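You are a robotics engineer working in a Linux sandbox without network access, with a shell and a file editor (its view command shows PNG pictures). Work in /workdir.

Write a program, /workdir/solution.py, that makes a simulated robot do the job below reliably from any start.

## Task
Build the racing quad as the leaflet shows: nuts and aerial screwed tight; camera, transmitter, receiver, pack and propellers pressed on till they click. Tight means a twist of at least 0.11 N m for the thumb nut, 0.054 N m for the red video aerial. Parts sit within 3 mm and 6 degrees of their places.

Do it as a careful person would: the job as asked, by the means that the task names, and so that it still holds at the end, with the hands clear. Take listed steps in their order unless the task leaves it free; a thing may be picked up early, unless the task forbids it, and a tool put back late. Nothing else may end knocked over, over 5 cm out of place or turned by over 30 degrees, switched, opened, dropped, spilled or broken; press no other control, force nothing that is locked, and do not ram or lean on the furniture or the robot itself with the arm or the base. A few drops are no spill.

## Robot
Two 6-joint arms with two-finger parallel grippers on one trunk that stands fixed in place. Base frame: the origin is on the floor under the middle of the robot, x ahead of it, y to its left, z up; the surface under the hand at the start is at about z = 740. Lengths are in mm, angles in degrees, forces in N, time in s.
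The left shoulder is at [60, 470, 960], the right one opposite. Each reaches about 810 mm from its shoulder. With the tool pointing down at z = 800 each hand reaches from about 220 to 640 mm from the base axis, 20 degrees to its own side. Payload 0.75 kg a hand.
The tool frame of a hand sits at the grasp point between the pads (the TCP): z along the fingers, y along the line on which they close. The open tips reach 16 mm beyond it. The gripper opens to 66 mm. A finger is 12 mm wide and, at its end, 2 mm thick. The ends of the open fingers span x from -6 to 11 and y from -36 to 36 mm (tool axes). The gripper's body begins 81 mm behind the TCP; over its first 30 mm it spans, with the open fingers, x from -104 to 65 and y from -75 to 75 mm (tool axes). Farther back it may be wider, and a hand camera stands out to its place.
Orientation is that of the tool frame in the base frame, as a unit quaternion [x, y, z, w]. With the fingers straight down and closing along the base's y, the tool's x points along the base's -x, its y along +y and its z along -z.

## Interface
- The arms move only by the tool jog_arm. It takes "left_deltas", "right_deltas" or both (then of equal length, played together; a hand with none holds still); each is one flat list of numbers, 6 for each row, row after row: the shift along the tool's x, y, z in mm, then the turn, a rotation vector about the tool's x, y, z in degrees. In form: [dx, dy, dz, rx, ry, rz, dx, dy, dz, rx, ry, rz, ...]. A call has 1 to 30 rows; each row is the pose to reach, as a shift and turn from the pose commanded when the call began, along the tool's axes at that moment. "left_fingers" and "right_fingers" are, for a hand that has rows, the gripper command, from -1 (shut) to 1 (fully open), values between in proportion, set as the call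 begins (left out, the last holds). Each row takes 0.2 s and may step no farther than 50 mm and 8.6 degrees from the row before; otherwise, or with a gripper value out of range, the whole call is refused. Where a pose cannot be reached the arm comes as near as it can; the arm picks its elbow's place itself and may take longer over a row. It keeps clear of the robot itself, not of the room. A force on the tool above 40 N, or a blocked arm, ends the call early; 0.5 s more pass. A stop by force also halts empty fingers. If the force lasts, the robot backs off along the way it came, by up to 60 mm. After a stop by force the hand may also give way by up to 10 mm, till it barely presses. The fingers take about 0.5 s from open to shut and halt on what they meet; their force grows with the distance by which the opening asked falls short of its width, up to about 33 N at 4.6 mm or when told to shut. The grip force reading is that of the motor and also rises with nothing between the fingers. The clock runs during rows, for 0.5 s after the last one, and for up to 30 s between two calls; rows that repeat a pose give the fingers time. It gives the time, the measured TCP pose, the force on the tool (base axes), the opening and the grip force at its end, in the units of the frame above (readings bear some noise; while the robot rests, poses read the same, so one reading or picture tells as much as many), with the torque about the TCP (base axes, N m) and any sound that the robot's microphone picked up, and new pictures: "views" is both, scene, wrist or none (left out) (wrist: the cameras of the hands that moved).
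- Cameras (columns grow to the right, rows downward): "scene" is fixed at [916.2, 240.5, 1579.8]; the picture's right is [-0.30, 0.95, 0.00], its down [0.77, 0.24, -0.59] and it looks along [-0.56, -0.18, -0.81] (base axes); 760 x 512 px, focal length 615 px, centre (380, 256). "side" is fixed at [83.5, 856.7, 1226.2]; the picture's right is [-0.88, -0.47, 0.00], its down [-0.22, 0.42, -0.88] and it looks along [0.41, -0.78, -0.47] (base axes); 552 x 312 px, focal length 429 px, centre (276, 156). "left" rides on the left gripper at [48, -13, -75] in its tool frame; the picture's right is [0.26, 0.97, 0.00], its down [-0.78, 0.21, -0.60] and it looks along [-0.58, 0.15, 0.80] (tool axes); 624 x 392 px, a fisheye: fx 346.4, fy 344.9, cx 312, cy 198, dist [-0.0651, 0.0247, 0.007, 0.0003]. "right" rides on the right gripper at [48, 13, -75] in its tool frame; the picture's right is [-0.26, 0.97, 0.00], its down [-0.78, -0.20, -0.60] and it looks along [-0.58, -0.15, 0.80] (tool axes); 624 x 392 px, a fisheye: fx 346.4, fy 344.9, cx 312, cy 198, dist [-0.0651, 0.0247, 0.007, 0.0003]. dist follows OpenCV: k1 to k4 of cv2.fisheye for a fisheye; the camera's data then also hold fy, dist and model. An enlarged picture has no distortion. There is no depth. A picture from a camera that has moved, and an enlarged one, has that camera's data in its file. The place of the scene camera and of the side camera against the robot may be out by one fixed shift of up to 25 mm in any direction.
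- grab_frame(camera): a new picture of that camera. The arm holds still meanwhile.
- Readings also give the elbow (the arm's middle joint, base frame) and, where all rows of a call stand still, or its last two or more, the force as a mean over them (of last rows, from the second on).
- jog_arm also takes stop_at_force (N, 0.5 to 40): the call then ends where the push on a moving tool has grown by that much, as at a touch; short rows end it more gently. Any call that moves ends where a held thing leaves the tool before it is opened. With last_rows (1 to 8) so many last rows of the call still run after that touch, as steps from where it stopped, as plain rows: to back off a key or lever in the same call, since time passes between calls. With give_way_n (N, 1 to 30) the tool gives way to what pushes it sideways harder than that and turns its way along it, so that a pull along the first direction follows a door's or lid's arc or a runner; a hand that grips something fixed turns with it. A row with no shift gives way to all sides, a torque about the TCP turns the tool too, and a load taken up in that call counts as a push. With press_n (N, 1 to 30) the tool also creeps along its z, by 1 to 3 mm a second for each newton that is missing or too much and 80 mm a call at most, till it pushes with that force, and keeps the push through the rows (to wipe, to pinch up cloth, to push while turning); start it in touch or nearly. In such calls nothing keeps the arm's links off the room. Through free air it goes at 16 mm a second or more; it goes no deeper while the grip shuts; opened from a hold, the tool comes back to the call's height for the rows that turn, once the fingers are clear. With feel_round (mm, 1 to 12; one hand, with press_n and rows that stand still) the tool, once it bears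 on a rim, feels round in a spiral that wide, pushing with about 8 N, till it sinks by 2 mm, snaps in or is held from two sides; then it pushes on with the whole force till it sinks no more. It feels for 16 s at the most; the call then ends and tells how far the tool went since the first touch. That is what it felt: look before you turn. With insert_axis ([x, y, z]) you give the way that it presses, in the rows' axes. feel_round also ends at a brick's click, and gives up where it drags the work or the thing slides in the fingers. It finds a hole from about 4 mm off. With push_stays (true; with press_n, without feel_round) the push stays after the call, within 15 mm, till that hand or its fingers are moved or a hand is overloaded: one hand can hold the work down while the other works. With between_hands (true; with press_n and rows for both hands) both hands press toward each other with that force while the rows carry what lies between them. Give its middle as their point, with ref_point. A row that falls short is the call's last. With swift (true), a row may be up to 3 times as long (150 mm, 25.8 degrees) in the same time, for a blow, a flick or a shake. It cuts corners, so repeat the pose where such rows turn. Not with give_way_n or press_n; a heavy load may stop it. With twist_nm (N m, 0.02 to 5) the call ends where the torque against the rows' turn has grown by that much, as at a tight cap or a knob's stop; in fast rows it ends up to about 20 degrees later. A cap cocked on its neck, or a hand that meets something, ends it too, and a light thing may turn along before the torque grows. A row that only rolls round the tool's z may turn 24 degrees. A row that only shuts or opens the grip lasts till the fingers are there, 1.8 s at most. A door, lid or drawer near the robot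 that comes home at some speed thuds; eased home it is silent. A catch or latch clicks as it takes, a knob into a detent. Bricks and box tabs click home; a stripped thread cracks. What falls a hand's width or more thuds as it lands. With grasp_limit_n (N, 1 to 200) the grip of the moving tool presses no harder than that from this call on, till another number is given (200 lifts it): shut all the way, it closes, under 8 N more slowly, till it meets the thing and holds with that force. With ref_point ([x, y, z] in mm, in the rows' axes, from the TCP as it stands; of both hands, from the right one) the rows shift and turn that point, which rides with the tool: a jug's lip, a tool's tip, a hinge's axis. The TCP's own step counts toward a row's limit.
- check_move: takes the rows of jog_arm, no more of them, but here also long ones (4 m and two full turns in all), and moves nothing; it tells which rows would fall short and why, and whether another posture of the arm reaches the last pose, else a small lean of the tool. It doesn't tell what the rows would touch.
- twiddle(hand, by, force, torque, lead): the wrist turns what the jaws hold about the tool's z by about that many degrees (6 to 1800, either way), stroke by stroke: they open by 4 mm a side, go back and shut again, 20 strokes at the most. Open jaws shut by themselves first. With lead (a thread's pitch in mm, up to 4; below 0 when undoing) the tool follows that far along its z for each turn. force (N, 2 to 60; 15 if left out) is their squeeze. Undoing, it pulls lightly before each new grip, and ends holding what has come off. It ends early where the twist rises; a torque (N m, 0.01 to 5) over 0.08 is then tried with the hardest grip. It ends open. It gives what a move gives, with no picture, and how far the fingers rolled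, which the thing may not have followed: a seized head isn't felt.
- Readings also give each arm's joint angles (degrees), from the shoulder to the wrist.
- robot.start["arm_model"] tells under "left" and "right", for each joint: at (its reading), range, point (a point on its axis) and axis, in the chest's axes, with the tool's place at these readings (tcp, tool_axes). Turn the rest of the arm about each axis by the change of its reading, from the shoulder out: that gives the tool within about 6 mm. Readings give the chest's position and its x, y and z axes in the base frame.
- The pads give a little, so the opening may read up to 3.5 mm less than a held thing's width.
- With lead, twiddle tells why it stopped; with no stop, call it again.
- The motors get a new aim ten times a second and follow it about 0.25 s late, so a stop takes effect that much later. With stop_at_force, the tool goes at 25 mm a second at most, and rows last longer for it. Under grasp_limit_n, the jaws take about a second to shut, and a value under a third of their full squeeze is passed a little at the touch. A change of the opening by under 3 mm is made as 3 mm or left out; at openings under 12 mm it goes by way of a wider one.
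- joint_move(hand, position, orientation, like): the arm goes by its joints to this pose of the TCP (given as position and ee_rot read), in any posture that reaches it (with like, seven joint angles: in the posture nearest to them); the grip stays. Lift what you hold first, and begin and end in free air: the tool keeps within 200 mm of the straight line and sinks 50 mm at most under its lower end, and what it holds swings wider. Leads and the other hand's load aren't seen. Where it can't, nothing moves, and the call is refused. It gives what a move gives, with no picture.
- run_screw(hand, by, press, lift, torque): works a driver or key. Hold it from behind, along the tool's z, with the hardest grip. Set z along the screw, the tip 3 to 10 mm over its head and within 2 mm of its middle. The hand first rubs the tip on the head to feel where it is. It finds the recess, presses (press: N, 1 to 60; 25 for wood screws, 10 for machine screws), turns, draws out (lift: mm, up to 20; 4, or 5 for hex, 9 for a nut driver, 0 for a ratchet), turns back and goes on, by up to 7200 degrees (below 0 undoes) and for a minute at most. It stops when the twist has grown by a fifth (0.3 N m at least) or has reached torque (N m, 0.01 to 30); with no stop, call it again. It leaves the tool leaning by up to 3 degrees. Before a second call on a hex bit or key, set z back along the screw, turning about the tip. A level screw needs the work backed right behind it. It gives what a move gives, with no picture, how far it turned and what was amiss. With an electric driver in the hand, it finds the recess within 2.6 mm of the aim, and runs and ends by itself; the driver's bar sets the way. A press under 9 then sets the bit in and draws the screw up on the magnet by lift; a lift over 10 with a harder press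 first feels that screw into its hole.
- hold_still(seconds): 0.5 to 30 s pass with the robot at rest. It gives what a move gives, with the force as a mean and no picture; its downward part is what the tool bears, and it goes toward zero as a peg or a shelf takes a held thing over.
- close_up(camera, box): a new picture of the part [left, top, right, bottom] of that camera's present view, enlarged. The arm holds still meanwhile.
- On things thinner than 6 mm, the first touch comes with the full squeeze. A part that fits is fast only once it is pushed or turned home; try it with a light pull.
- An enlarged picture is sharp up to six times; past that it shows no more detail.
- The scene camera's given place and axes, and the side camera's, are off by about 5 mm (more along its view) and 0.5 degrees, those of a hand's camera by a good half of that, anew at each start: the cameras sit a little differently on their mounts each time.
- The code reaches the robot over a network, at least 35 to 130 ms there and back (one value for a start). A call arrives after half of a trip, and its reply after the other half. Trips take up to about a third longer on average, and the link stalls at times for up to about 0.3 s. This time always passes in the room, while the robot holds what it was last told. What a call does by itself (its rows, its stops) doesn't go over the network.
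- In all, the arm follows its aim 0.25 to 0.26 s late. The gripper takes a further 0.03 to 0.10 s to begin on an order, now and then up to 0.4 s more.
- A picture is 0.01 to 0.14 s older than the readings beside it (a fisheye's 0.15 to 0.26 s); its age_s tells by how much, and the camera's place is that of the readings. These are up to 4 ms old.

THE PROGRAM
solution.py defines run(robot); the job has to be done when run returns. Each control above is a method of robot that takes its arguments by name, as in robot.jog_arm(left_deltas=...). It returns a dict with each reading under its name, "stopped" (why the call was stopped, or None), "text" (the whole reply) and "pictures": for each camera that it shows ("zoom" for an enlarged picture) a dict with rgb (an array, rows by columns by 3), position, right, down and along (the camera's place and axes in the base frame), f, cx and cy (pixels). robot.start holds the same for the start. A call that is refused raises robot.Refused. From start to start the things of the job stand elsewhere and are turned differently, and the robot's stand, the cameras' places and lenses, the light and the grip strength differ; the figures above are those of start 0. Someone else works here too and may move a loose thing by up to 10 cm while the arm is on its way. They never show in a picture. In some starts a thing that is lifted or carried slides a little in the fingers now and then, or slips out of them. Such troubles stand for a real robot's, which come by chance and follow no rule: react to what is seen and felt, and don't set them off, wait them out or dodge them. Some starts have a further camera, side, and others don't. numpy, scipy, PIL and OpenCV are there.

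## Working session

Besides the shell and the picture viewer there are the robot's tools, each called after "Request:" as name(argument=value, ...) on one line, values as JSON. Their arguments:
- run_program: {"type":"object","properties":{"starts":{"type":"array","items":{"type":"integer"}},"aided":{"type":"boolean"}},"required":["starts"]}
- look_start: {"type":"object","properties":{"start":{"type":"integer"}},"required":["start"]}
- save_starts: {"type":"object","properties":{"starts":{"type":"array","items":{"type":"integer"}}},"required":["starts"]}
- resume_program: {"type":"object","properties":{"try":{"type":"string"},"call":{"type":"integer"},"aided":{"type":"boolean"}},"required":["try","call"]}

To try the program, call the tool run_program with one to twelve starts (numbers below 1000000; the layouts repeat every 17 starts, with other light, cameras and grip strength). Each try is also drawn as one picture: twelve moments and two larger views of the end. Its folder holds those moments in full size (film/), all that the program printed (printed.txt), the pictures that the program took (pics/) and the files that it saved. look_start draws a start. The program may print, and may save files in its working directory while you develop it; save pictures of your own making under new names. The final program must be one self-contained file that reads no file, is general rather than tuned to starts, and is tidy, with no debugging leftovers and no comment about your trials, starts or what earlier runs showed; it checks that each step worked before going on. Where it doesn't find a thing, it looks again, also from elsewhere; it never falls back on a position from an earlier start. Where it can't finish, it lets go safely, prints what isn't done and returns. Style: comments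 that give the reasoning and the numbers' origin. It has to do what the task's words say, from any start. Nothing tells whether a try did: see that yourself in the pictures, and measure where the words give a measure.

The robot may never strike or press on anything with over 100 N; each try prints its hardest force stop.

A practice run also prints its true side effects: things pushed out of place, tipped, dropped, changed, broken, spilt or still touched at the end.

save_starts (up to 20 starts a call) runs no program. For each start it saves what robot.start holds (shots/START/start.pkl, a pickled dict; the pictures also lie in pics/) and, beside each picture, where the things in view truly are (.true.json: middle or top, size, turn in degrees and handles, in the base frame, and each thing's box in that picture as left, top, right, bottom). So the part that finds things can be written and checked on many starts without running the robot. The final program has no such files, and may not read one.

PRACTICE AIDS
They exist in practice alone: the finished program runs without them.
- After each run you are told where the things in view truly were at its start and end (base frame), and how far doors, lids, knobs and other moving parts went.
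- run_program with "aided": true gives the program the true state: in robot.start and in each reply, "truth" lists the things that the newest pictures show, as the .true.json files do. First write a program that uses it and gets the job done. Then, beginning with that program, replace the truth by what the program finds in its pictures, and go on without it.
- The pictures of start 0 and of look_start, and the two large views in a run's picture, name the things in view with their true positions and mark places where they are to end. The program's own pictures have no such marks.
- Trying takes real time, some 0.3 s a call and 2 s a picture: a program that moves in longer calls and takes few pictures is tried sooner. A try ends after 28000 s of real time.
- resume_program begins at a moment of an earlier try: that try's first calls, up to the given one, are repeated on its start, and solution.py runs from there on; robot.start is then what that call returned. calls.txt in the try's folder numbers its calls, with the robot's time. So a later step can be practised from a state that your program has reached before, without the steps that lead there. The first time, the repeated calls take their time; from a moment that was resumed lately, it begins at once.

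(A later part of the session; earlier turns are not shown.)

```bash
cd /workdir && cat src/h_find.py src/i_kit.py
```

```text
# ============================================================================
# Finding things.  Pictures from several sides are laid over each other, level
# by level, so that colours and edges add up where they truly are.  Each way in
# which a part can lie is tried against that, and the best tries are then fitted.
# ============================================================================
HUES = ("red", "orange", "yellow", "gold", "green", "blue", "purple", "wood", "cream", "white", "carbon", "any")
WAYS = 6                                # level edges are told apart in steps of 30 degrees


class Kind:
    """A kind of part.  'turns' is how often it looks alike in a turn about its z; 0 if round.

    A fit has to reach the quality 'least' to count as found; more for a shape that is easily mimicked.
    """

    def __init__(self, name, shape, telltale, balance, turns=1, either_end=False, grips=(), least=0.43):
        self.name, self.shape, self.turns, self.least = name, shape, turns, least
        self.grips = Grips(shape, grips) if grips else None
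        self.telltale, self.balance = HUES.index(telltale), np.array(balance, float)
        self.likes = [pose(rot(Z, k * 360 / max(turns, 1))) for k in range(max(turns, 1))]
        self.likes += [about(self.balance, rot(X, 180))] * either_end
        self.rests, self.aliases = self._rests(), self._aliases()
        self.templates = [self.template(rest) for rest in self.rests]

    def _rests(self):
        """The poses in which it lies still: upright, or on a low face of its hull that its weight falls within."""
        planes = ConvexHull(self.shape.vertices - self.balance).equations
        feet = -planes[:, :3] * planes[:, 3:]
        planes = planes[(feet @ planes[:, :3].T + planes[:, 3]).max(1) < 0.02]
        planes = planes[(planes[:, 3] > 1.6 * planes[:, 3].max() - 2) | (planes[:, 2] < -0.99)]
        downs = []
        for plane in planes[np.argsort(0.1 * planes[:, 2] - planes[:, 3])]:
            if all(self.tilt_between(plane[:3], down) > 25 for down in downs):
                downs.append(plane[:3])
        return [self.grounded(align(down, -Z)) for down in sorted(downs, key=lambda down: down[2])]

    def _aliases(self):
        """The turns that lay the largest solid roughly on itself; only details tell them apart."""
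        corners = max((solid.vertices for solid in self.shape.solids), key=lambda v: np.ptp(v, axis=0).prod())
        size, middle, aliases = np.ptp(corners, axis=0), (corners.min(0) + corners.max(0)) / 2, [EYE]
        for R in Rotation.create_group("O").as_matrix():
            if np.abs(np.abs(R) @ size - size).max() < 5.5 and all(self.apart(about(middle, R), T) > 3 for T in aliases):
                aliases.append(about(middle, R))
        return aliases[1:]

    def tilt_between(self, a, b):
        """The angle between two directions of the part, as far as it can be told."""
        return min(angle(c, b) if self.turns else abs(angle(c, Z) - angle(b, Z))
                   for c in (like[:3, :3] @ a for like in self.likes))

    def grounded(self, R):
        """The pose, so turned, that has its balance over the origin and its lowest point at z = 0."""
        x, y, _ = R @ self.balance
        return pose(R, (-x, -y, -(self.shape.vertices @ R[2]).min()))

    def settled(self, T, ground):
        """The nearest pose in which it lies still on level ground of this height."""
        up = T[2, :3]
        ups = [like[:3, :3] @ rest[2, :3] for like in self.likes for rest in self.rests]
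        if not self.turns:
            ups = [rot(Z, heading(up) - heading(u)) @ u for u in ups]
        T = about(apply(T, self.balance), align(T[:3, :3] @ min(ups, key=lambda u: angle(u, up)), Z)) @ T
        return shift(0, 0, ground - apply(T, self.shape.vertices)[:, 2].min()) @ T

    def apart(self, A, B):
        """The mm between two poses, with their difference in turn counted at the part's rim."""
        turn = min(turn_of(R) if self.turns else angle(R[2], Z)
                   for R in (A[:3, :3].T @ (B @ like)[:3, :3] for like in self.likes))
        return norm(apply(A, self.balance) - apply(B, self.balance)) + np.radians(turn) * self.shape.radius

    def template(self, rest):
        """What shows from above: points, their colours (-1 on edges), the edges' ways, weights."""
        shape, up = self.shape, rest[2, :3]
        hues = np.array([HUES.index({"black": "carbon", "brass": "gold"}.get(name, name if name in HUES else "any"))
                         for name in COLOURS])[shape.face_colours]
        faces = np.nonzero(shape.face_normals @ up > -0.1)[0]
        faces = faces[~shape.hides((shape.face_points + 0.5 * shape.face_normals)[faces], 900 * up)]
        facing = shape.edge_normals @ up
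        edges = np.nonzero((np.abs(shape.edge_along @ up) < 0.5) & np.where(
            shape.edge_sharp | shape.edge_printed, facing.max(0) > 0.4, facing[0] * facing[1] <= 0))[0][:200]
        edges = edges[~shape.hides(shape.edge_points[edges], 900 * up)][:70]
        # Each colour and each way of the edges is a group, and every group has to be borne out.
        patches = [faces[hues[faces] == hue] for hue in np.unique(hues[faces])]
        shares = np.sqrt([len(patch) for patch in patches])
        patches = [patch[:int(50 * share / shares.sum()) + 1] for patch, share in zip(patches, shares)]
        faces = np.concatenate(patches)
        lengthwise = np.abs(shape.edge_along[edges] @ rest[0, :3]) > 0.7
        groups = np.r_[hues[faces], -1 - lengthwise]
        members = groups[:, None] == np.unique(groups)
        return dict(points=np.r_[shape.face_points[faces], shape.edge_points[edges]],
                    hues=np.r_[hues[faces], np.full(len(edges), -1)],
                    ways=np.r_[np.zeros((len(faces), 3)), shape.edge_along[edges]],
                    means=(members / members.sum(0) / 255).astype(np.float32), shares=members.sum(0) / len(groups))


class Volume:
    """For a box over the table: how far the pictures agree on each colour and on level edges."""

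    STEP = np.array([2.0, 2.0, 3.0])

    def __init__(self, pictures, low, high, on_mat, others, top):
        self.low = np.r_[low, TABLE + 3]
        self.size = ((np.r_[high, top] - self.low) / self.STEP).astype(int) + 1
        nx, ny, nz = self.size
        maps = [self._maps(picture, on_mat, others) for picture in pictures]
        Picture.forget()
        self.cells = np.zeros((nz, ny, nx, len(HUES) + WAYS + 2), np.uint8)
        for k in range(nz):
            total = np.zeros(self.cells.shape[1:], np.float32)
            for picture, layers in zip(pictures, maps):
                self._add(total, picture, layers, self.low + (0, 0, k * self.STEP[2]))
            self.cells[k] = 255 * total / (total[..., -1:] + 12)
        self.strides = np.array(self.cells.strides[2::-1])

    @staticmethod
    def _oddness(rgb, mat, wood, blur):
        """How much each pixel differs from the ground around it, be that mat or wood."""
        tone, odd = np.log(rgb + 0.03), np.ones(mat.shape, np.float32)
        for ground in (g for g in (mat, wood) if g.sum() > 50):
            around = np.median(tone[ground][::7], axis=0)
            for tolerance in (0.3, 0.12, 0):
                off = tone - around
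                miss = np.abs(off.mean(2)) + 3 * off.std(2)
                plain = (ground & (miss < tolerance)).astype(np.float32)
                around = around + cv2.blur(off * plain[..., None], (blur, blur)) \
                    / (cv2.blur(plain, (blur, blur)) + 0.02)[..., None]
            odd[ground] = np.clip(miss / 0.15 - 0.6, 0, 1)[ground]
        return odd

    def _maps(self, picture, on_mat, others):
        """At half size: the colours, the edges, the bare mat, and last what each pixel counts."""
        pixels = np.dstack(np.meshgrid(*(np.arange(0, n, 2, np.float32) for n in picture.size)))
        rays, hsv = picture.rays(pixels), picture.colour_at(pixels)
        reach = (picture.camera[2, 3] - MAT) / np.maximum(-rays[..., 2], 0.05)
        scale = picture.f / np.percentile(reach, 25)
        seen = (picture.open_view(others)[::2, ::2] > 0) & (rays[..., 2] < -0.05)
        floor = picture.on_level(pixels, MAT)
        mat = on_mat(floor)
        near = (floor[..., :2] > self.low[:2] - 10).all(-1) & (likeness(hsv, COLOUR_INDEX["wood"]) > 0.1)
        odd = self._oddness(picture.balanced[::2, ::2], seen & mat, seen & ~mat & near, int(40 * scale))
        maps = [likeness(hsv, COLOUR_INDEX[name]) * (odd if name in ("cream", "white", "wood") else 1) for name in HUES[:-1]]
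        maps.append(odd)
        spread = np.ones((int(1.2 * scale) | 1,) * 2, np.uint8)
        for k in range(WAYS):
            way = rot(Z, k * 180 / WAYS)[:, 0] @ picture.camera[:3, :3]
            along = unit(way[:2] - way[2] * (pixels - picture.middle) / picture.f)
            strength = picture.edge_strength(pixels, along[..., ::-1] * (-1, 1), 1.0 if scale < 3 else 2.0) ** 2
            maps.append(cv2.dilate((strength / (strength + 0.12 ** 2)).astype(np.float32), spread))
        maps += [mat * (1 - odd), np.ones_like(odd)]
        worth = seen * np.minimum(picture.f / reach / 1.6, 1) ** 2 * unit(rays)[..., 2] ** 2
        maps = (np.dstack(maps) * (255 * worth)[..., None]).astype(np.uint8)
        return [np.ascontiguousarray(maps[..., k:k + 4]) for k in range(0, maps.shape[2], 4)]

    def _add(self, total, picture, layers, origin):
        """Add a picture to one level, as far as 330 mm from under its camera."""
        eye = picture.camera[:3, 3]
        (x0, y0), (x1, y1) = (np.clip((eye[:2] + d - origin[:2]) // self.STEP[:2], 0, self.size[:2]).astype(int)
                              for d in (-330, 330))
        if x0 == x1 or y0 == y1:
            return
        lens = np.array([[picture.f, 0, picture.middle[0]], [0, picture.f, picture.middle[1]], [0, 0, 2]])
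        H = lens @ picture.camera[:3, :3].T @ np.c_[self.STEP * X, self.STEP * Y, origin + self.STEP * (x0, y0, 0) - eye]
        for k, layer in enumerate(layers):
            total[y0:y1, x0:x1, 4 * k:4 * k + 4] += cv2.warpPerspective(
                layer, H, (x1 - x0, y1 - y0), flags=cv2.INTER_LINEAR | cv2.WARP_INVERSE_MAP)

    def level(self, z, channel):
        """The x, y of a level's cells, and what one channel holds there (0 to 1)."""
        places = self.low[:2] + self.STEP[:2] * np.dstack(np.meshgrid(*(np.arange(n) for n in self.size[:2])))
        return places, self.cells[self._level(z), :, :, channel] / 255

    def _level(self, z):
        return int(np.clip(round((z - self.low[2]) / self.STEP[2]), 0, self.size[2] - 1))

    def _index(self, template, T):
        """Where the template's points lie in the cells, for each of these poses."""
        cells = np.rint((apply(T, template["points"]) - self.low) / self.STEP).astype(int)
        cells[..., 2] = np.clip(cells[..., 2], 0, self.size[2] - 1)
        ways = template["ways"] @ np.swapaxes(T[..., :3, :3], -1, -2)
        ways = np.rint(np.arctan2(ways[..., 1], ways[..., 0]) * WAYS / np.pi).astype(int) % WAYS
        return cells @ self.strides + np.where(template["hues"] < 0, len(HUES) + ways, template["hues"])

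    def _score(self, template, index):
        return np.exp(np.log(self.cells.take(index, mode="clip") @ template["means"] + 0.02) @ template["shares"])

    def _sweep(self, kind, rest, template, patch, hue, floor):
        """The best try of all turns and heights that put a colour of the part on a patch of cells."""
        told = template["points"][template["hues"] == hue]
        told = told if len(told) else template["points"]
        x, y, z = apply(rest, told[np.linalg.norm(told - told.mean(0), axis=1).argmin()])
        period = 360 if rest[2, 2] < 0.99 else 360 / kind.turns if kind.turns else 1
        turned = pose(spin(2, np.arange(0, period, min(15, 500 / kind.shape.radius)))) @ shift(-x, -y, 0) @ rest
        tries = []
        for ground in np.arange(TABLE, floor + 1, 4.5):
            shown = self.cells[self._level(ground + z), patch[:, 1], patch[:, 0], hue]
            cells = patch[shown >= 0.4 * shown.max()]
            T = shift(*self.low[:2], ground) @ turned
            scores = self._score(template, (cells @ self.strides[:2])[:, None, None] + self._index(template, T))
            cell, k = np.unravel_index(scores.argmax(), scores.shape)
            tries.append((scores.max(), shift(*cells[cell] * self.STEP[:2], 0) @ T[k], template))
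        return max(tries, key=lambda one: one[0])

    def climb(self, kind, T, template):
        """Better a try by random steps that shrink."""
        rng = np.random.default_rng(0)
        for size in (1, 1, 0.8, 0.6, 0.4):
            steps = size * rng.normal(size=(120, 6)) * (0.1, 0.1, 0.08, 1.5, 1.5, 2)
            centre = apply(T, kind.balance)
            turns = Rotation.from_rotvec(steps[:, :3]).as_matrix()
            scores = self._score(template, self._index(template, pose(turns, centre + steps[:, 3:] - turns @ centre) @ T))
            best = np.argsort(-scores)[:10]
            step = steps[best].mean(0)
            T = shift(step[3:]) @ about(centre, exp_rot(step[:3])) @ T
        return scores[best].mean(), T

    def _patches(self, hue, top):
        """The cells within 13 mm of each peak of a colour below a height, strongest first."""
        levels = self.cells[:self._level(top) + 1, :, :, hue].astype(np.float32)
        shown = np.max([cv2.GaussianBlur(level, (0, 0), 1.2) - 0.8 * cv2.blur(level, (31, 31)) for level in levels], 0)
        around = np.argwhere(np.hypot(*np.mgrid[-7:8, -7:8]) < 6.6) - 7
        for _ in range(30):
            _, value, _, peak = cv2.minMaxLoc(shown)
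            if value < 35:
                return
            cv2.circle(shown, peak, 6, 0, -1)
            yield np.clip(peak + around, 0, self.size[:2] - 1)

    def guesses(self, kind, count, hue, floor):
        """For so many of the likeliest places up to a floor, the best score and pose for each way of lying."""
        patches = self._patches(hue, floor - 4 + kind.shape.vertices[:, 2].max())
        places = [sorted((self._sweep(kind, *pair, patch, hue, floor) for pair in zip(kind.rests, kind.templates)),
                         key=lambda one: -one[0]) for patch in patches]
        kept = []
        for tries in sorted(places, key=lambda tries: -tries[0][0]):
            if len(kept) < count and all(kind.apart(tries[0][1], other[0][1]) > 12 for other in kept):
                kept.append([one for one in tries if one[0] > 0.75 * tries[0][0]])
        return [sorted((self.climb(kind, *one[1:]) for one in tries), key=lambda one: -one[0]) for tries in kept]


def best_views(pictures, shape, T, count=4):
    """The pictures that show most of a thing, and largest."""
    points = apply(T, shape.face_points[:30])
    worth = [p.shows(points).mean() * min(p.f / norm(points.mean(0) - p.camera[:3, 3]), 5) for p in pictures]
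    return [pictures[i] for i in np.argsort(worth)[::-1][:count] if worth[i] > 0.3 * max(worth)]


def overlaps(shape, T, others):
    """Whether a thing would reach well into one of the others."""
    points = shape.face_points[:150] - 1.5 * shape.face_normals[:150]
    points = apply(T, points[shape.depth(points) < -1])
    return any((other.depth(apply(inv(at), points)) < -0.7).mean() > 0.05 for other, at in others)


def nearby(shape, T, others, reach=80):
    centre = apply(T, shape.centre)
    return [(other, at) for other, at in others if norm(apply(at, other.centre) - centre) < reach + other.radius]


def best_fit(kind, guesses, pictures, others, thorough=False):
    """The best fit from these guesses at one place, if there is a likely one."""
    near = nearby(kind.shape, guesses[0], others)
    pictures = best_views(pictures, kind.shape, guesses[0])

    def worth(found):
        # The more edges a pose explains, the better; and a part seldom lies on its back.
        quality = found.quality + 0.02 * np.trunc(1.25 * found.T[2, 2]) - overlaps(kind.shape, found.T, near)
        return (quality - 0.3) * found.length ** 0.7

    def fitted(T, reach):
        found = fit(kind.shape, T, pictures, belief(8, 3), reach, near, 300)
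        found.T = max((found.T @ like for like in kind.likes), key=lambda T: round(T[2, 2], 3))
        return found

    best = max((fitted(T, 4) for T in guesses), key=worth)
    for _ in range(2 if thorough else 1):
        if best.quality > 0.33:
            best = max([best] + [fitted(best.T @ alias, 3) for alias in kind.aliases], key=worth)
    return best if best.quality > kind.least and worth(best) > 0 else None


def find_all(kinds, pictures, low, high, on_mat, others):
    """Pairs of kind and fit for as many of these parts as the pictures show within a box.

    Large parts come first and are then masked, since they smear their colour far around.
    The last pass looks at whatever is left over, for parts that hide their telltale colour.
    """
    found, others, wanted = [], list(others), list(kinds)
    for least, hue in ((25, None), (0, None), (0, None), (0, HUES.index("any"))):
        now = collections.Counter(kind for kind in wanted if kind.shape.radius > least)
        if not now:
            continue
        volume = Volume(pictures, low, high, on_mat, others, MAT + (81 if AERIAL in now else 51))
        guesses, fits = {kind: volume.guesses(kind, count + 3, hue or kind.telltale, MAT + 9)
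                         for kind, count in now.items()}, []
        del volume
        for kind, places in guesses.items():
            enough = max([0.3] + [0.65 * tries[0][0] for tries in places])
            fits += [(kind, best_fit(kind, [T for _, T in tries[:4]], pictures, others))
                     for tries in places if tries[0][0] > enough]
        for kind, one in sorted((pair for pair in fits if pair[1]), key=lambda pair: -pair[1].quality):
            if kind in wanted and not overlaps(kind.shape, one.T, nearby(kind.shape, one.T, others)):
                wanted.remove(kind)
                found.append((kind, one))
                others.append((kind.shape, one.T))
    return found


def find_fallen(kind, T, pictures, on_mat, others):
    """The fit of a part that fell from this pose and may lie on other things, or None.

    Nothing is masked now, so there are more false guesses; those inside known things are left out.
    """
    centre = apply(T, kind.balance)
    reach = kind.shape.radius + 90
    volume = Volume(pictures, centre[:2] - reach, centre[:2] + reach, on_mat, [], MAT + 130)
    places = [[at for _, at in tries[:3]] for tries in volume.guesses(kind, 12, kind.telltale, MAT + 50)]
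    # It may also have come straight down, and then it can lean on anything.
    template = kind.template(pose(T[:3, :3]))
    falls = [volume.climb(kind, about(centre - fall * Z, rot(*tip)) @ shift(0, 0, -fall) @ T, template)
             for fall in np.arange(0, centre[2] - MAT, 7) for tip in ((X, 0), (X, 18), (X, -18), (Y, 18), (Y, -18))]
    places += [[at] for _, at in sorted(falls, key=lambda one: -one[0])[:5]]
    fits = [best_fit(kind, guesses, pictures, others) for guesses in places
            if not any(shape is kind.shape and kind.apart(guesses[0], at) < 10 for shape, at in others)]
    return max(filter(None, fits), key=lambda found: (found.quality - 0.3) * found.length ** 0.7, default=None)


# ============================================================================
# The parts, and where each may be gripped.
# ============================================================================
FINGERS = {side: finger(side) for side in (-1, 1)}
PAD = np.array([2.5, 0, 12.0])          # the middle of what touches: 4 mm behind the tips, in the tool's frame


class Grips:
    """All the ways to hold a shape: poses of the tool in the shape's frame, widths and costs.

    A row names the middle between two faces, their axis, their distance and a cost.
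    The axis None stands for every diameter of something that is round about z.
    Each grip comes once more 2 mm shallower, for where the tips would meet the ground.
    """

    STEP = 10

    def __init__(self, shape, rows):
        tools, extras = [], []
        for (centre, axis, width, cost), shallow in itertools.product(rows, (0, 1)):
            for y in spin(2, np.arange(10 * shallow, 360, 20)) @ Y if axis is None else (axis, -axis):
                z = np.array([rot(y, a) @ (X if y[2] else Z) for a in range(5 * shallow, 360, self.STEP)])
                R = np.stack([np.cross(y, z), np.tile(y, (len(z), 1)), z], -1)
                tools.append(pose(R, centre - R @ (PAD + 2 * shallow * Z)))
                extras += [(width, cost + 0.6 * shallow)] * len(z)
        self.tools, (self.widths, self.costs) = np.concatenate(tools), np.array(extras, float).T
        points = np.r_[shape.face_points[:250], shape.vertices]
        self.costs[self._pinched(apply(inv(self.tools), points), self.widths[:, None])] = np.inf

    @staticmethod
    def _pinched(points, widths):
        """Whether the fingers would close on something other than the faces, or the body meet the part."""
        x, y, z = np.moveaxis(points, -1, 0)
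        cuts = np.array(FINGER_CUTS[::-1]).T
        x0, x1, y0 = (np.interp(z, cuts[0], column) for column in cuts[1:4])
        return ((z < 17) & (x > x0 - 1) & (x < x1 + 1) & (np.abs(y) - widths / 2 > y0 + 1.2) | (z < -55)).any(1)

    def rolled(self, steps):
        """For each grip, the index of the one that comes in so many steps farther round its axis."""
        count, index = 360 // self.STEP, np.arange(len(self.tools))
        return index - index % count + (index + steps) % count


BASE = Kind("base plate", base_plate(), "red", (0, 0, -3))
MOTOR_ARM = Kind("motor arm", motor_arm(), "red", (80, 0, 9), grips=[
    ((36, 0, 3), Y, 13.1, 0), ((62, 0, 3), Y, 13.1, 0.2), ((72, 0, 3), Y, 13.1, 0.4),
    ((MOTOR, 0, 16), None, 24.1, 1.5), ((62, 0, 3), Z, 6.5, 2)])
CONTROLLER = Kind("speed controller", speed_controller(), "green", (2, 0, 4.5), grips=[
    ((0, 0, 6), Y, 42, 0), ((6, 0, 5.5), X, 54, 1.5)])
FLIGHT = Kind("flight controller", flight_controller(), "blue", (0, 0, 4.5), grips=[
    ((0, 0, 6), Y, 42.2, 0), ((0, 0, 5.5), X, 42, 1.5)])
CAMERA = Kind("camera", nose_camera(), "red", (-1, 0, 12), grips=[
    ((0, 0, 18), Y, 19, 0), ((0, 0, 12), Y, 19, 0.1), ((-4.45, 0, 15), X, 27.9, 0.6), ((0, 0, 12), Z, 24, 0.3)])
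TRANSMITTER = Kind("transmitter", transmitter(), "gold", (0.5, 0, 8), grips=[
    ((0, 0, 11), Y, 24, 0), ((0, 0, 11), X, 22.2, 0), ((0, 0, 8), Y, 24, 0.1), ((0, 0, 8), X, 22.2, 0.1),
    ((SOCKET, 0, 23.5), None, 5.8, 1.5)])
TOP = Kind("top plate", top_plate(), "orange", (0, 0, 2), grips=[
    ((4, 0, 9.5), Y, 41.2, 0), ((0, 0, 2), Y, 56.2, 1), ((-12, 0, 9.5), Y, 41.2, 0.5), ((20, 0, 9.5), Y, 41.2, 0.5)])
NUT = Kind("thumb nut", thumb_nut(), "gold", (0, 0, 5.525), 0, True, grips=[((0, 0, 6.8), None, 13.8, 0)], least=0.57)
PACK = Kind("pack", race_pack(), "yellow", (0.5, 0, 13), grips=[
    ((0, 0, 18), Y, 34, 0), ((-16, 0, 18), Y, 34, 1), ((16, 0, 18), Y, 34, 1), ((0, 0, 13), Y, 34, 0.3),
    ((0, 0, 13), Z, 26, 0.3)])
RECEIVER = Kind("receiver", receiver(), "cream", (0, 0, 6), 4, grips=[((0, 0, 8), X, 22, 0), ((0, 0, 8), Y, 22, 0)])
AERIAL = Kind("aerial", aerial(), "red", (0, 0, 36), 0, grips=[((0, 0, 63), None, 18, 0)])
PURPLE, GREEN = (Kind(colour + " propeller", propeller(colour, pitch), colour, (0, 0, 4.45), 2, True,
                      grips=[((0, 0, 6.3), X, 12.8, 0)]) for colour, pitch in (("purple", -21), ("green", 21)))
KIT = [TOP, PACK, AERIAL, FLIGHT, CONTROLLER, CAMERA, TRANSMITTER, RECEIVER] + 2 * [PURPLE, GREEN] \
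    + 4 * [MOTOR_ARM, NUT]
```

```bash
cd /workdir && cat src/j_bench.py src/k_plan.py
```

```text
# ============================================================================
# What lies on the bench, and how much room it leaves a hand.
# ============================================================================
MAT_HALF = np.array([150.0, 390.0])     # the jig is in the middle of the mat
LEAFLET = 172.0                         # this far behind the jig's middle it rises, leaning away at 45 degrees


class Thing:
    """A part: its pose (None while it is not known) and, once it is mounted, its seat."""

    def __init__(self, kind, T=None):
        self.kind, self.shape, self.T, self.seat = kind, kind.shape, T, None
        self.last = shift(0, 0, -999)   # where it was when it went missing
        self.fresh = True               # it still lies where it was first seen
        self.failed = []                # grips that did not work

    @property
    def centre(self):
        return apply(self.T, self.shape.centre)


def skin(solids, step):
    """Points about a step apart all over the sides of four-sided solids."""
    points = []
    for solid in solids:
        for face in solid.faces:
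            a, b, c, d = solid.vertices[list(face)]
            u, v = (np.linspace(0, 1, int(max(norm(p), norm(q)) / step) + 2)[:, None]
                    for p, q in ((b - a, c - d), (d - a, c - b)))
            points.append(((1 - v[:, None]) * (a + u * (b - a)) + v[:, None] * (d + u * (c - d))).reshape(-1, 3))
    return np.unique(np.concatenate(points).round(1), axis=0)


FINGER_SKIN = np.r_[skin(FINGERS[1].solids[:1], 5.5), skin(FINGERS[1].solids[1:], 11)]
BODY_SKIN = skin([Solid("black", rect(*box[:4]), *box[4:]) for box in BODY_BOXES], 22)
SLACK = 5.0                             # each open finger stands this far off the part


class Relief:
    """The height of everything, on a 1 mm grid, with its outlines grown by several margins."""

    LOW, HIGH = np.array([0, -660]), np.array([900, 660])
    MARGINS = (2, 4, 7, 16)

    def __init__(self, heights):
        self.maps = {}
        for k in range(1, self.MARGINS[-1] + 1):
            heights = cv2.dilate(heights, cv2.getStructuringElement(cv2.MORPH_CROSS if k % 2 else cv2.MORPH_RECT, (3, 3)))
            if k in self.MARGINS:
                self.maps[k] = heights

    @classmethod
    def cells(cls, points):
        size = cls.HIGH - cls.LOW
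        x, y = (np.clip(points[..., k] + (0.5 - cls.LOW[k]), 0, size[k] - 1).astype(np.int32) for k in (0, 1))
        return x * size[1] + y

    def over(self, points, margin):
        """The least height of each set of points over the relief."""
        return (points[..., 2] - self.maps[margin].take(self.cells(points))).min(-1)

    def finger_room(self, tools, openings, margins=(2,)):
        """The least height of the fingers over the relief, for each pose and each margin."""
        local = FINGER_SKIN + np.minimum(openings, OPEN)[:, None, None] / 2 * Y
        local = np.concatenate([local, local * (1, -1, 1)], 1).astype(np.float32)
        points = local @ np.swapaxes(tools[:, :3, :3], 1, 2).astype(np.float32) + tools[:, None, :3, 3].astype(np.float32)
        cells = self.cells(points)
        return [(points[..., 2] - self.maps[margin].take(cells)).min(-1) for margin in margins]

    def crowding(self, tools, widths, least):
        """A cost for each pose of a hand round so wide a part; infinite without room for the least slack."""
        cost = np.full(len(tools), np.inf)
        body = apply(tools.astype(np.float32), BODY_SKIN)
        free = np.nonzero(self.over(body, 7) > 3)[0]
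        tight = self.finger_room(tools[free], widths[free] + 2 * least)[0]
        free, tight = free[tight > 0.8], tight[tight > 0.8]
        wide = np.array(self.finger_room(tools[free], widths[free] + 2 * SLACK, self.MARGINS[:3]))
        cost[free] = 0.6 * np.maximum(2 - tight, 0) + (1.5, 1, 0.4) @ (wide < 0.5) \
            + 0.1 * np.clip(12 - self.over(body[free], 16), 0, 12)
        return cost

    def opening(self, tool, width, least):
        """How wide to open round a part: by the full slack if there is room."""
        openings = np.minimum(width + 2 * np.linspace(SLACK, least, 4), OPEN)
        clear = self.finger_room(np.array([tool] * 4), openings)[0] > 0.5
        return float(openings[clear.argmax() if clear.any() else -1])

    def passes(self, tools, width, load=None):
        """For each pose, whether a hand and the points that it carries are well clear of everything."""
        fingers = FINGER_SKIN + width / 2 * Y
        points = np.r_[BODY_SKIN, fingers, fingers * (1, -1, 1), np.zeros((0, 3)) if load is None else load]
        return self.over(apply(tools, points), 16) > 14


class Bench:
    """The base plate in its jig, the parts, and the fixed things around them."""

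    def __init__(self, middle, base=None):
        self.base = Thing(BASE, base)
        self.things = [Thing(kind) for kind in KIT]
        self.middle = np.array(middle)
        places = np.dstack(np.meshgrid(*map(np.arange, Relief.LOW, Relief.HIGH), indexing="ij"))
        x, y = np.moveaxis(places, -1, 0)
        self.ground = np.where(self.on_mat(places), MAT, TABLE).astype(np.float32)
        behind = (x > self.middle[0] + LEAFLET) & (np.abs(y - self.middle[1]) < 220)
        self.ground[behind] += x[behind] - self.middle[0] - LEAFLET + 5
        # The robot's own platform, and the column of each arm.
        self.ground[x < 165] = 865
        self.ground[np.hypot(x - 60, np.abs(y) - 470) < 105] = 1000
        self.bare = self.on_mat(places)
        self.strange = np.zeros_like(self.bare)

    def on_mat(self, points):
        return (np.abs(points[..., :2] - self.middle) < MAT_HALF).all(-1)

    @property
    def box(self):
        """Where parts may lie: from the table's near edge to the leaflet, and 80 mm past the mat's ends."""
        return self.middle - (215, MAT_HALF[1] + 80), self.middle + (LEAFLET, MAT_HALF[1] + 80)

    def known(self, *but):
        return [thing for thing in [self.base] + self.things if thing.T is not None and thing not in but]

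    def loose(self):
        return [thing for thing in self.things if thing.T is not None and not thing.seat]

    def lose(self, thing):
        thing.last, thing.T, thing.seat, thing.fresh = thing.T, None, None, False

    def move(self, thing, T):
        """Give a thing a new pose, and take along what is mounted on it."""
        for other in self.things:
            if other.seat and other.seat.host is thing:
                self.move(other, T @ inv(thing.T) @ other.T)
        thing.T = T

    def others(self, *but):
        return [(thing.shape, thing.T) for thing in self.known(*but)]

    def heights(self, things):
        heights = np.where(self.strange, np.maximum(self.ground, MAT + 12), self.ground)
        for thing in things:
            points = apply(thing.T, np.r_[thing.shape.face_points, thing.shape.edge_points])
            np.maximum.at(heights.reshape(-1), Relief.cells(points), points[:, 2])
        return heights

    def footprint(self, things):
        """How far these things stand out from the ground."""
        return Relief(self.heights(things) - self.heights([]))

    def relief(self, *but):
        return Relief(self.heights(self.known(*but)))

    def rested(self, kind, T, within):
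        """The pose laid flat on the mat or the table, if no corner has to move more than so much for it."""
        corners = apply(T, kind.shape.vertices)
        flat = kind.settled(T, MAT if self.on_mat(apply(T, kind.balance)) else TABLE)
        return flat if np.linalg.norm(apply(flat, kind.shape.vertices) - corners, axis=1).max() < within else T

    def vacate(self, thing):
        """A part has left its place: the mat is bare there, unless the part stood on a rest or a pin."""
        under = self.footprint([thing])
        if thing.kind is AERIAL and thing.fresh or thing.T[2, 2] > 0.998 and thing.T[2, 3] > MAT + 5 and thing.fresh:
            self.ground[under.maps[2] > 0] = thing.T[2, 3] + (0 if thing.kind in (MOTOR_ARM, TOP) else 10)
        else:
            self.bare |= (under.maps[16] > 0) & (self.ground == MAT)
        thing.fresh = False

    def note_clutter(self, pictures):
        """Whatever is seen on the mat and is no part is a rest or a pin, up to 12 mm high."""
        volume = Volume(pictures, *self.box, self.on_mat, self.others(), MAT + 12)
        back = np.c_[np.eye(2)[::-1], Relief.LOW - volume.low[:2]] / volume.STEP[0]
        bare, seen, wood = (cv2.warpAffine(
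            volume.level(z, channel)[1], back, self.ground.shape[::-1], flags=cv2.INTER_LINEAR | cv2.WARP_INVERSE_MAP)
            for z, channel in ((MAT, -2), (MAT, -1), (MAT + 7, HUES.index("wood"))))
        inner = cv2.erode(self.bare.astype(np.uint8), np.ones((17, 17), np.uint8)) > 0
        parts = self.footprint(self.known())
        self.ground[inner & (wood > 0.5) & (parts.maps[2] == 0)] = MAT + 8
        self.strange = inner & (seen > 0.6) & (bare < 0.55 * seen) & (parts.maps[16] == 0)
        self.bare &= bare > 0.45

    def explain(self, thing):
        """A part that is found late may be what was taken for clutter."""
        self.strange &= self.footprint([thing]).maps[16] == 0


# ============================================================================
# Planning.  A part often cannot go to its seat in one grip: it lies on its
# side, or only the other arm reaches the seat.  So the cheapest chain of grips
# is sought, with the part set down on bare mat in between.
# ============================================================================
Plan = collections.namedtuple("Plan", "cost arm grip start goal direct")
RELAY = 3.0                             # the cost of one more setting down


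def awkwardness(arm, tools):
    """A cost for each pose of the tool; infinite where the arm cannot be there, and 40 mm higher."""
    q = arm.calibration.joints(tools, 0)
    room = np.minimum(leeway(q), leeway(arm.calibration.joints(shift(0, 0, 40) @ tools, 0)) + 2)
    lean = np.degrees(np.arccos(np.clip(-tools[..., 2, 2], -1, 1)))
    dip = np.degrees(np.arccos(np.clip(-(tools[..., :3, :3] @ arm.mount[:3, 2])[..., 2], -1, 1)))
    # A nearly straight elbow or wrist moves coarsely, and a camera that looks along the bench sees little.
    cost = (lean / 40) ** 2 + (dip / 70) ** 4 + (np.maximum(36 - q[..., 2] + CRANK, 0) / 12) ** 2 \
        + (np.maximum(35 - q[..., 4], 0) / 15) ** 2 + (np.maximum(15 - room, 0) / 12) ** 2
    return np.where(room > 4, cost, np.inf)


def grip_costs(arms, kind, poses, relief, slack=3.0):
    """The cost of each grip (last index) for each arm (middle index) on a part in each of these poses."""
    grips = kind.grips
    costs = np.full((len(poses), len(arms), len(grips.tools)), np.inf)
    down = np.einsum("ki,gij->kgj", poses[:, 2, :3], grips.tools[:, :3, :3])
    usable = (down[..., 2] < -0.6) & (np.abs(down[..., 1]) < 0.45) & np.isfinite(grips.costs)
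    k, g = np.nonzero(usable)
    tools = poses[k] @ grips.tools[g]
    each = np.stack([awkwardness(arm, tools) for arm in arms], 1) + (grips.costs[g] + 5 * down[k, g, 1] ** 2)[:, None]
    reached = np.nonzero(np.isfinite(each).any(1))[0]
    for part in np.array_split(reached, len(reached) // 300 + 1):
        each[part] += relief.crowding(tools[part], grips.widths[g[part]], slack)[:, None]
    costs[k, :, g] = each
    return costs


def free_spots(bench, thing, arms, aside):
    """Poses on bare mat in which to set a part down: for each turn, the best for both arms and for either.

    A part that is to stay 'aside' keeps out of the square that the finished quad fills.
    """
    kind, poses = thing.kind, []
    free = bench.bare & (bench.heights(bench.known(thing)) <= MAT)
    if aside:
        free[:, np.abs(np.arange(Relief.LOW[1], Relief.HIGH[1]) - bench.middle[1]) < 135] = False
    room = cv2.distanceTransform(cv2.morphologyEx(free.astype(np.uint8), cv2.MORPH_OPEN, np.ones((5, 5), np.uint8)),
                                 cv2.DIST_L2, 3)
    places = np.stack(np.meshgrid(*(m + np.arange(-h, h, 12) for m, h in zip(bench.middle, MAT_HALF)), [MAT]), -1)
    places = places.reshape(-1, 3)
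    far = np.array([np.linalg.norm(places - arm.shoulder, axis=1) for arm in arms])
    wishes = [np.maximum(far.max(0), 540)] + [np.abs(d - 480) + 0.3 * far.max(0) for d in far]
    # Set down upright, or lying as it does, or on a flat side.
    rests = [rest for rest in kind.rests if rest[2, 2] > 0.99 or kind is not AERIAL and (
        np.abs(rest[2, :3]).max() > 0.98 and rest[2, 2] > -0.5 or kind.tilt_between(rest[2, :3], thing.T[2, :3]) < 20)]
    for rest in rests:
        for turn in range(0, 360, 20) if kind.turns or rest[2, 2] < 0.99 else (0,):
            T = pose(rot(Z, turn)) @ rest
            least = room.take(Relief.cells(places[:, None] + apply(T, kind.shape.edge_points[:60]))).min(1)
            for wish, count in zip(wishes, (3, 1, 1)):
                worth = np.where(least > 9, 3 * np.minimum(least, 35) - wish, -np.inf)
                for _ in range(count):
                    best = worth.argmax()
                    if np.isfinite(worth[best]):
                        poses.append(shift(places[best]) @ T)
                        worth[np.linalg.norm(places - places[best], axis=1) < 90] = -np.inf
    return np.reshape(poses, (-1, 4, 4))


def first_grips(arms, thing, relief):
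    """The poses that a lying part may have once the fingers have shut on it, and the grips' costs for each.

    Fingers that close askew turn a loose part into line with them: about the vertical
    if it has the room, and a tall part also about a level axis.
    """
    kind, T = thing.kind, thing.T
    turns = [(Z, a) for a in ((0,) if kind in (NUT, AERIAL, PURPLE, GREEN) else (0, -14, 14, -28, 28))]
    tips = [(X, 0)] + [(axis, a) for axis in T[:3, :3].T if abs(axis[2]) < 0.5 for a in (-20, 20)] * (kind is PACK)
    centre, points = apply(T, kind.balance), kind.shape.edge_points[:300]
    least = min(relief.over(apply(T, points), 2), 0) - 1
    turns = [turn for turn in turns if relief.over(apply(about(centre, rot(*turn)) @ T, points), 2) > least]
    starts = np.array([about(centre, rot(*turn) @ rot(*tip)) @ T for turn in turns for tip in tips])
    extras = np.array([(turn[1] ** 2 + tip[1] ** 2) / 100 for turn in turns for tip in tips])
    return starts, grip_costs(arms, kind, starts, relief) + extras[:, None, None]


def plan(bench, arms, thing, seat=None, without=()):
    """The first leg of the cheapest way to a seat, or with none to a place aside."""
    kind, relief = thing.kind, bench.relief(thing, *without)
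    grips = kind.grips
    starts, firsts = first_grips(arms, thing, relief)
    first = firsts.min(0)
    for tool in thing.failed:
        first += 2.5 * (np.abs(grips.tools[:, :3, :3] - tool[:3, :3]).max((1, 2)) < 0.25)
    aside = seat is None
    goals = free_spots(bench, thing, arms, True) if aside else seat.goals()
    last = grip_costs(arms, kind, goals, relief, 3.0 if aside else 0.5)
    if not np.isfinite(first).any() or not np.isfinite(last).any():
        return None
    # The grip at the seat counts most, since that is where precision is needed.
    last *= 1 if aside else 1.5
    ahead = last.min(0)
    if (first + ahead).min() < first.min() + ahead.min() + RELAY:
        spots = np.zeros((0, 4, 4))
    else:
        spots = free_spots(bench, thing, arms, False)
    take = grip_costs(arms, kind, spots, relief)
    # Let go up to 20 degrees short of lying flat, a part drops the rest of the way.
    shorts = [(grips.rolled(k), 0.5 * k * k) for k in ((-2, -1, 0, 1, 2) if kind is not AERIAL else (0,))]
    leave = np.min([take[..., index] + cost for index, cost in shorts], 0)
    via = np.full((len(spots) + 1, *ahead.shape), np.inf)
    for _ in range(3):
        via[:-1] = leave + RELAY + (take + np.minimum(ahead, via.min(0))).min((1, 2))[:, None, None]
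    total = first + np.minimum(ahead, via.min(0))
    if not np.isfinite(total).any():
        return None
    a, g = np.unravel_index(total.argmin(), total.shape)
    start = starts[firsts[:, a, g].argmin()]
    if ahead[a, g] <= via[:, a, g].min():
        return Plan(total[a, g], arms[a], g, start, goals[last[:, a, g].argmin()], True)
    k = via[:, a, g].argmin()
    index = min(shorts, key=lambda short: take[k, a, short[0][g]] + short[1])[0]
    return Plan(total[a, g], arms[a], g, start, spots[k] @ grips.tools[index[g]] @ inv(grips.tools[g]), False)
```

```bash
cd /workdir && cat src/l_look.py
```

```text
# ============================================================================
# Getting about and looking: the survey, close looks, and the search for what
# is not where it was.
# ============================================================================
DOWN = np.diag([-1.0, 1, -1])           # the fingers down, the camera on the side away from the robot
# For each picture of an arm's survey: its aim from the mat's middle (y to the arm's own side),
# its distance, and how far it looks aside from the shoulder's line and off the vertical.
SURVEY = [(-150, 380, 290, -10, 22), (-30, 320, 300, 50, 32), (100, 380, 300, 10, 25), (100, 190, 310, 20, 28),
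          (-30, 230, 290, -50, 30), (-150, 190, 290, 25, 22), (-150, 0, 300, -15, 25), (-30, 90, 300, 35, 32),
          (90, 10, 320, 0, 30)]


def mat_in_scene(data):
    """Roughly the middle of the mat: where a rectangle of its size is bluer than the wood around."""
    picture = Picture(data, pose(np.array([data[k] for k in ("right", "down", "along")]).T, data["position"]))
    places = np.dstack(np.meshgrid(np.arange(160, 820, 4.0), np.arange(-680, 680, 4.0), [MAT], indexing="ij"))
    pixels = picture.project(places)[0]
    red, green, blue = np.moveaxis(lookup(picture.rgb.astype(np.float32), pixels), -1, 0)
    seen = (picture.inside(pixels) & (green > 70)).astype(np.float32)
    tint = np.clip((blue - red) / (green + 20), -0.4, 0.1) * seen
    inner, outer = (np.array([cv2.boxFilter(layer, -1, tuple(int(n) for n in (MAT_HALF[::-1] + rim) / 2), normalize=False)
                              for layer in (tint, seen)]) for rim in (0, 36))
    contrast = inner[0] / (inner[1] + 50) - (outer - inner)[0] / ((outer - inner)[1] + 50)
    contrast[(np.abs(places[..., :2] - (480, 0)) > (110, 200)).any(-1)] = -np.inf
    return places.reshape(-1, 3)[contrast.argmax(), :2]


def widened(covariance, lever):
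    """The covariance of a pose anew for a point so far away."""
    return carry(lever) @ covariance @ carry(lever).T


class Lookout:
    """Both arms and the bench: it moves the hands about and keeps track of the parts."""

    def __init__(self, robot):
        self.arms = [Arm(robot, "left"), Arm(robot, "right")]
        self.bench = Bench(mat_in_scene(robot.start["pictures"]["scene"]))
        self.parked = set()

    # ---------------------------------------------------------------- travel
    def park(self, arm):
        """Up and back beside its own shoulder, where the other arm never comes."""
        if arm not in self.parked:
            self._go(arm, arm.joints(pose(DOWN, (300, 430 * arm.sign, 1040))), 0)
            self.parked.add(arm)

    def travel(self, arm, goal, opening=None):
        if leeway(goal) < -1:
            return False
        for other in self.arms:
            if other is not arm:
                self.park(other)
        self.parked.discard(arm)
        return self._go(arm, goal, 3, opening)

    def _go(self, arm, goal, rest, opening=None):
        """By the joints, and as low as is safe: straight up at both ends, then the shoulder raised if need be."""
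        relief = self.bench.relief(arm.held)
        load = apply(arm.in_hand, arm.held.shape.edge_points[:150]) if arm.held else None
        width = max(arm.width, opening or 0)

        def lift(q):
            ways = [arm.joints(shift(0, 0, height) @ arm.tool_at(q)) for height in (15, 30, 45, 60)]
            ways = np.array([q] + [way for way in ways if leeway(way) > 0])
            clear = relief.passes(arm.calibration.tool(ways), width, load)
            return list(ways[:clear.argmax() + 1 if clear.any() else None])

        up, down = lift(arm.q), lift(goal)[::-1]
        for raised in (0, 2, 4, 6, 9, 12, 16, 20):
            across = np.linspace(up[-1], down[0], 30) - raised * np.eye(6)[1]
            if relief.passes(arm.calibration.tool(across), width, load).all():
                break
        options = {} if opening is None else {arm.side + "_fingers": 2 * opening / OPEN - 1}
        return arm.follow(up[1:] + [across[0], across[-1]] + down, 26 if arm.held else 38, rest, **options)

    def viewpoint(self, arm, target, distance, wish=None, earlier=()):
        """Joint angles for a picture of the target: along the wish, or else unlike the earlier pictures."""
        ray = unit((-0.42, 0.13 * arm.sign, 0.9))       # it passes well clear of the open fingers
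        turn, dip, roll = (a.ravel() for a in np.meshgrid(
            np.arange(0, 360, 15), (20, 26, 32, 39, 47, 55), np.arange(-135, 181, 45)))
        R = spin(2, turn) @ spin(1, -dip) @ spin(2, roll) @ DOWN @ align(ray, Z)
        tools = pose(R, target - R @ (arm.mount[:3, 3] + distance * ray))
        q = arm.calibration.joints(tools, 0)
        cost = np.abs(q - arm.q).max(1) / 90 + (np.maximum(15 - leeway(q), 0) / 10) ** 2
        if wish is None:
            # Straight down, the lamps glare in the parts' tops.
            cost += ((dip - 30) / 16) ** 2
            for picture in earlier:
                apart = np.degrees(np.arccos(np.clip(R @ ray @ unit(target - picture.camera[:3, 3]), -1, 1)))
                cost += (np.maximum(45 - apart, 0) / 14) ** 2
        else:
            cost += 150 * (1 - R @ ray @ wish) + np.abs(roll) / 90
        order = np.argsort(np.where(leeway(q) > 5, cost, np.inf))[:min(200, (leeway(q) > 5).sum())]
        order = order[self.bench.relief().passes(tools[order], OPEN)] if len(order) else order
        return arm.joints(tools[order[0]]) if len(order) else None

    # ------------------------------------------------------------ calibration
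    def measure_fingers(self, arm):
        """The camera sits a little off its given place; the fingers in its picture tell by how much."""
        arm.fingers(22)
        arm.send([arm.aim] * 3)
        picture = arm.zoom(apply(arm.tool, (0, 0, 5)), 55)
        picture.camera, picture.blockers = EYE, []
        pair = Shape([s for side in (-1, 1) for s in finger(side, arm.width).solids[:2]], 1)
        only = pair.edge_points[:, 2] > -20
        found = fit(pair, inv(arm.mount), [picture], belief(0.4, 2.5), 5, most=1000, only=only)
        if found.edges > 0.4:
            arm.calibration.mount = inv(found.T)
        return found.edges > 0.4

    def survey(self, arm):
        """Pictures of this arm's half of the bench."""
        pictures = []
        for x, y, distance, aside, dip in SURVEY:
            target = np.r_[self.bench.middle + (x, y * arm.sign), MAT]
            wish = rot(Z, heading(target - arm.shoulder) + aside * arm.sign) @ rot(Y, -dip) @ -Z
            q = self.viewpoint(arm, target, distance, wish)
            if q is not None and self.travel(arm, q, OPEN):
                pictures.append(arm.zoom())
        return pictures

    def calibrate(self, arm, pictures):
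        """Learn the arm's errors from the grid in its first pictures, and give these their true cameras."""
        calibration = arm.calibration
        for round_ in range(3):
            fixes = []
            for picture in pictures:
                picture.camera = calibration.tool(picture.q) @ arm.mount
                grid = Grid(picture)
                prior = np.linalg.inv(calibration.doubt(picture.q)) / (4 if round_ == 1 else 1)
                found = grid.usable and (grid.track(picture.camera, prior) if round_ else grid.search(picture.camera))
                if found:
                    fixes.append((picture.q, found[0], np.linalg.inv(found[1] + belief(30, 100))))
                    picture.camera = found[0]
            if len(fixes) < 4:
                return False
            calibration.fixes = fixes
            calibration.learn(3) if round_ else calibration.begin()
        return True

    def begin(self):
        """Calibrate both arms, tie them together by the base plate, and find the parts."""
        pictures, bench = [], self.bench
        for arm in self.arms:
            mine = []
            for attempt in range(3):
                for x in (-20, 70):
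                    q = self.viewpoint(arm, np.r_[bench.middle + (x, 150 * arm.sign), MAT], 260)
                    if attempt or q is None or self.travel(arm, q) and self.measure_fingers(arm):
                        break
                mine += self.survey(arm)
                wide = 70 + 60 * attempt
                found = self.calibrate(arm, mine) and find_all(
                    [BASE], mine, bench.middle - (wide + 60, wide), bench.middle + (wide + 60, wide), bench.on_mat, [])
                if found:
                    break
            else:
                return False
            base = found[0][1].T
            if bench.base.T is None:
                self.bench = bench = Bench(base[:2, 3], base)
            # The grid leaves each arm's world in doubt by whole squares.
            step = np.r_[PITCH * np.round((bench.base.T - base)[:2, 3] / PITCH), 0]
            arm.calibration.shoulder = arm.calibration.shoulder + step
            for picture in mine:
                picture.camera = shift(step) @ picture.camera
            pictures += mine
        self.recognise(pictures, *bench.box)
        if len(bench.loose()) < len(KIT):
            pictures = self.sweep() + pictures[::2]
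            self.recognise(pictures, *bench.box)
        bench.note_clutter(pictures)
        return True

    # ---------------------------------------------------------------- looking
    def snap(self, arm, target=None, radius=70.0, host=None, free=True):
        """A picture whose camera is placed by the grid, and then by the edges of a thing whose pose is known.

        'Free' pictures, taken with the hand touching nothing, also better the calibration.
        """
        picture = arm.zoom(target, radius)
        doubt = arm.calibration.doubt(arm.q) * (2 if free else 9)
        grid = Grid(picture, self.bench.on_mat)
        found = grid.usable and grid.track(picture.camera, np.linalg.inv(doubt))
        if found:
            picture.camera, information = found
            doubt = np.linalg.inv(information + np.linalg.inv(doubt))
            if free:
                arm.calibration.fixes.append((arm.q, picture.camera, np.linalg.inv(information + belief(30, 100))))
                arm.calibration.learn(1)
        if host:
            held = [(arm.held.shape, picture.camera @ inv(arm.mount) @ arm.in_hand)] if arm.held else []
            others = nearby(host.shape, host.T, self.bench.others(host, arm.held)) + held
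            doubt = widened(doubt, host.centre - picture.camera[:3, 3]) + np.linalg.inv(belief(0.3, 0.4))
            picture.host = fit(host.shape, host.T, [picture], np.linalg.inv(doubt), 2.5, others, 900)
            if picture.host.edges > 0.35:
                picture.camera = host.T @ inv(picture.host.T) @ picture.camera
        arm.truly(picture.camera)
        return picture

    def nearest(self, point):
        """The arm for a look at a point: the nearer one, or the one that is out if it is nearly as near."""
        def effort(arm):
            return max(norm(point - arm.shoulder), 660) - 30 * (arm not in self.parked)

        return min((arm for arm in self.arms if not arm.held), key=effort)

    def look(self, target, radius, count, distance, earlier=(), arm=None, host=None):
        """So many pictures of a place, from different sides."""
        arm, pictures = arm or self.nearest(target), []
        for _ in range(count):
            for farther in (0, 40, 90):
                q = self.viewpoint(arm, target, distance + farther, earlier=[*earlier, *pictures])
                if q is not None:
                    break
            if q is not None and self.travel(arm, q, OPEN):
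                pictures.append(self.snap(arm, target, radius, host))
        return pictures

    def recognise(self, pictures, low, high):
        """Check the loose parts that these pictures show within a box, and find those that are missing."""
        bench = self.bench
        for thing in bench.loose():
            points = apply(thing.T, thing.shape.face_points[:30])
            if (low < thing.centre[:2]).all() and (thing.centre[:2] < high).all() \
                    and sum(picture.shows(points).mean() for picture in pictures) > 1.5 \
                    and not best_fit(thing.kind, [thing.T], pictures, bench.others(thing)):
                bench.lose(thing)
        missing = [thing for thing in bench.things if thing.T is None]
        for kind, found in find_all([thing.kind for thing in missing], pictures, low, high, bench.on_mat, bench.others()):
            thing = min((thing for thing in missing if thing.kind is kind and thing.T is None),
                        key=lambda thing: norm((thing.last - found.T)[:3, 3]))
            thing.T = bench.rested(kind, found.T, 3.5)
            bench.explain(thing)

    def inspect(self, thing, arm=None):
        """Measure a loose part from near by.  False if it is not there."""
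        kind, pictures = thing.kind, []
        radius = max(thing.shape.radius + 20, 55)
        for count in (3 if kind.aliases[3:] else 2, 2):
            pictures += self.look(thing.centre, radius, count, max(165, 2.4 * radius), pictures, arm)
            others = self.bench.others(thing)
            found = pictures and best_fit(kind, [thing.T], pictures, others, True)
            if not found:
                found = pictures and find_all([kind], pictures, thing.centre[:2] - 70, thing.centre[:2] + 70,
                                              self.bench.on_mat, others)
                found = found and found[0][1]
            if found and found.quality > 0.5:
                break
        if not found:
            self.bench.lose(thing)
            return False
        found = fit(thing.shape, found.T, pictures, belief(3, 1.5), 1.5, nearby(thing.shape, found.T, others), 900)
        thing.T = self.bench.rested(kind, found.T, 1.2)
        return True

    def search(self, thing):
        """Look for a part round its last place, on top of other things too, and then all over the bench."""
        bench, kind = self.bench, thing.kind
        low, high = bench.box
        last = apply(thing.last, thing.shape.centre)
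        if last[2] > 0:
            pictures = []
            for dx, dy in ((0, 0), (-55, -55), (-55, 55), (55, 55), (55, -55)):
                target = np.r_[np.clip(last[:2] + (dx, dy), low + 50, high - 60), MAT]
                pictures += self.look(target, 200, 1, 250, pictures[-2:])
            self.recognise(pictures, np.maximum(last[:2] - 150, low), np.minimum(last[:2] + 150, high))
            if thing.T is None:
                pictures += self.look(np.r_[last[:2], MAT + 25], 110, 3, 190)
                found = find_fallen(kind, thing.last, pictures, bench.on_mat, bench.others())
                note(what='fallen', q=found and found.quality, T=found and found.T)
                thing.T = found and found.T
        if thing.T is None:
            self.recognise(self.sweep(), low, high)
        return thing.T is not None

    def sweep(self):
        """Pictures of the whole bench, nearer than those of the survey."""
        pictures = []
        for arm in sorted(self.arms, key=lambda arm: arm in self.parked):
            for x, y in itertools.product((-150, -20, 100), (390, 280, 170, 50)):
                target = np.r_[self.bench.middle + (x, (440 - y if x == -20 else y) * arm.sign), MAT]
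                pictures += self.look(target, 200, 1, 250, pictures[-2:], arm)
        return pictures
```

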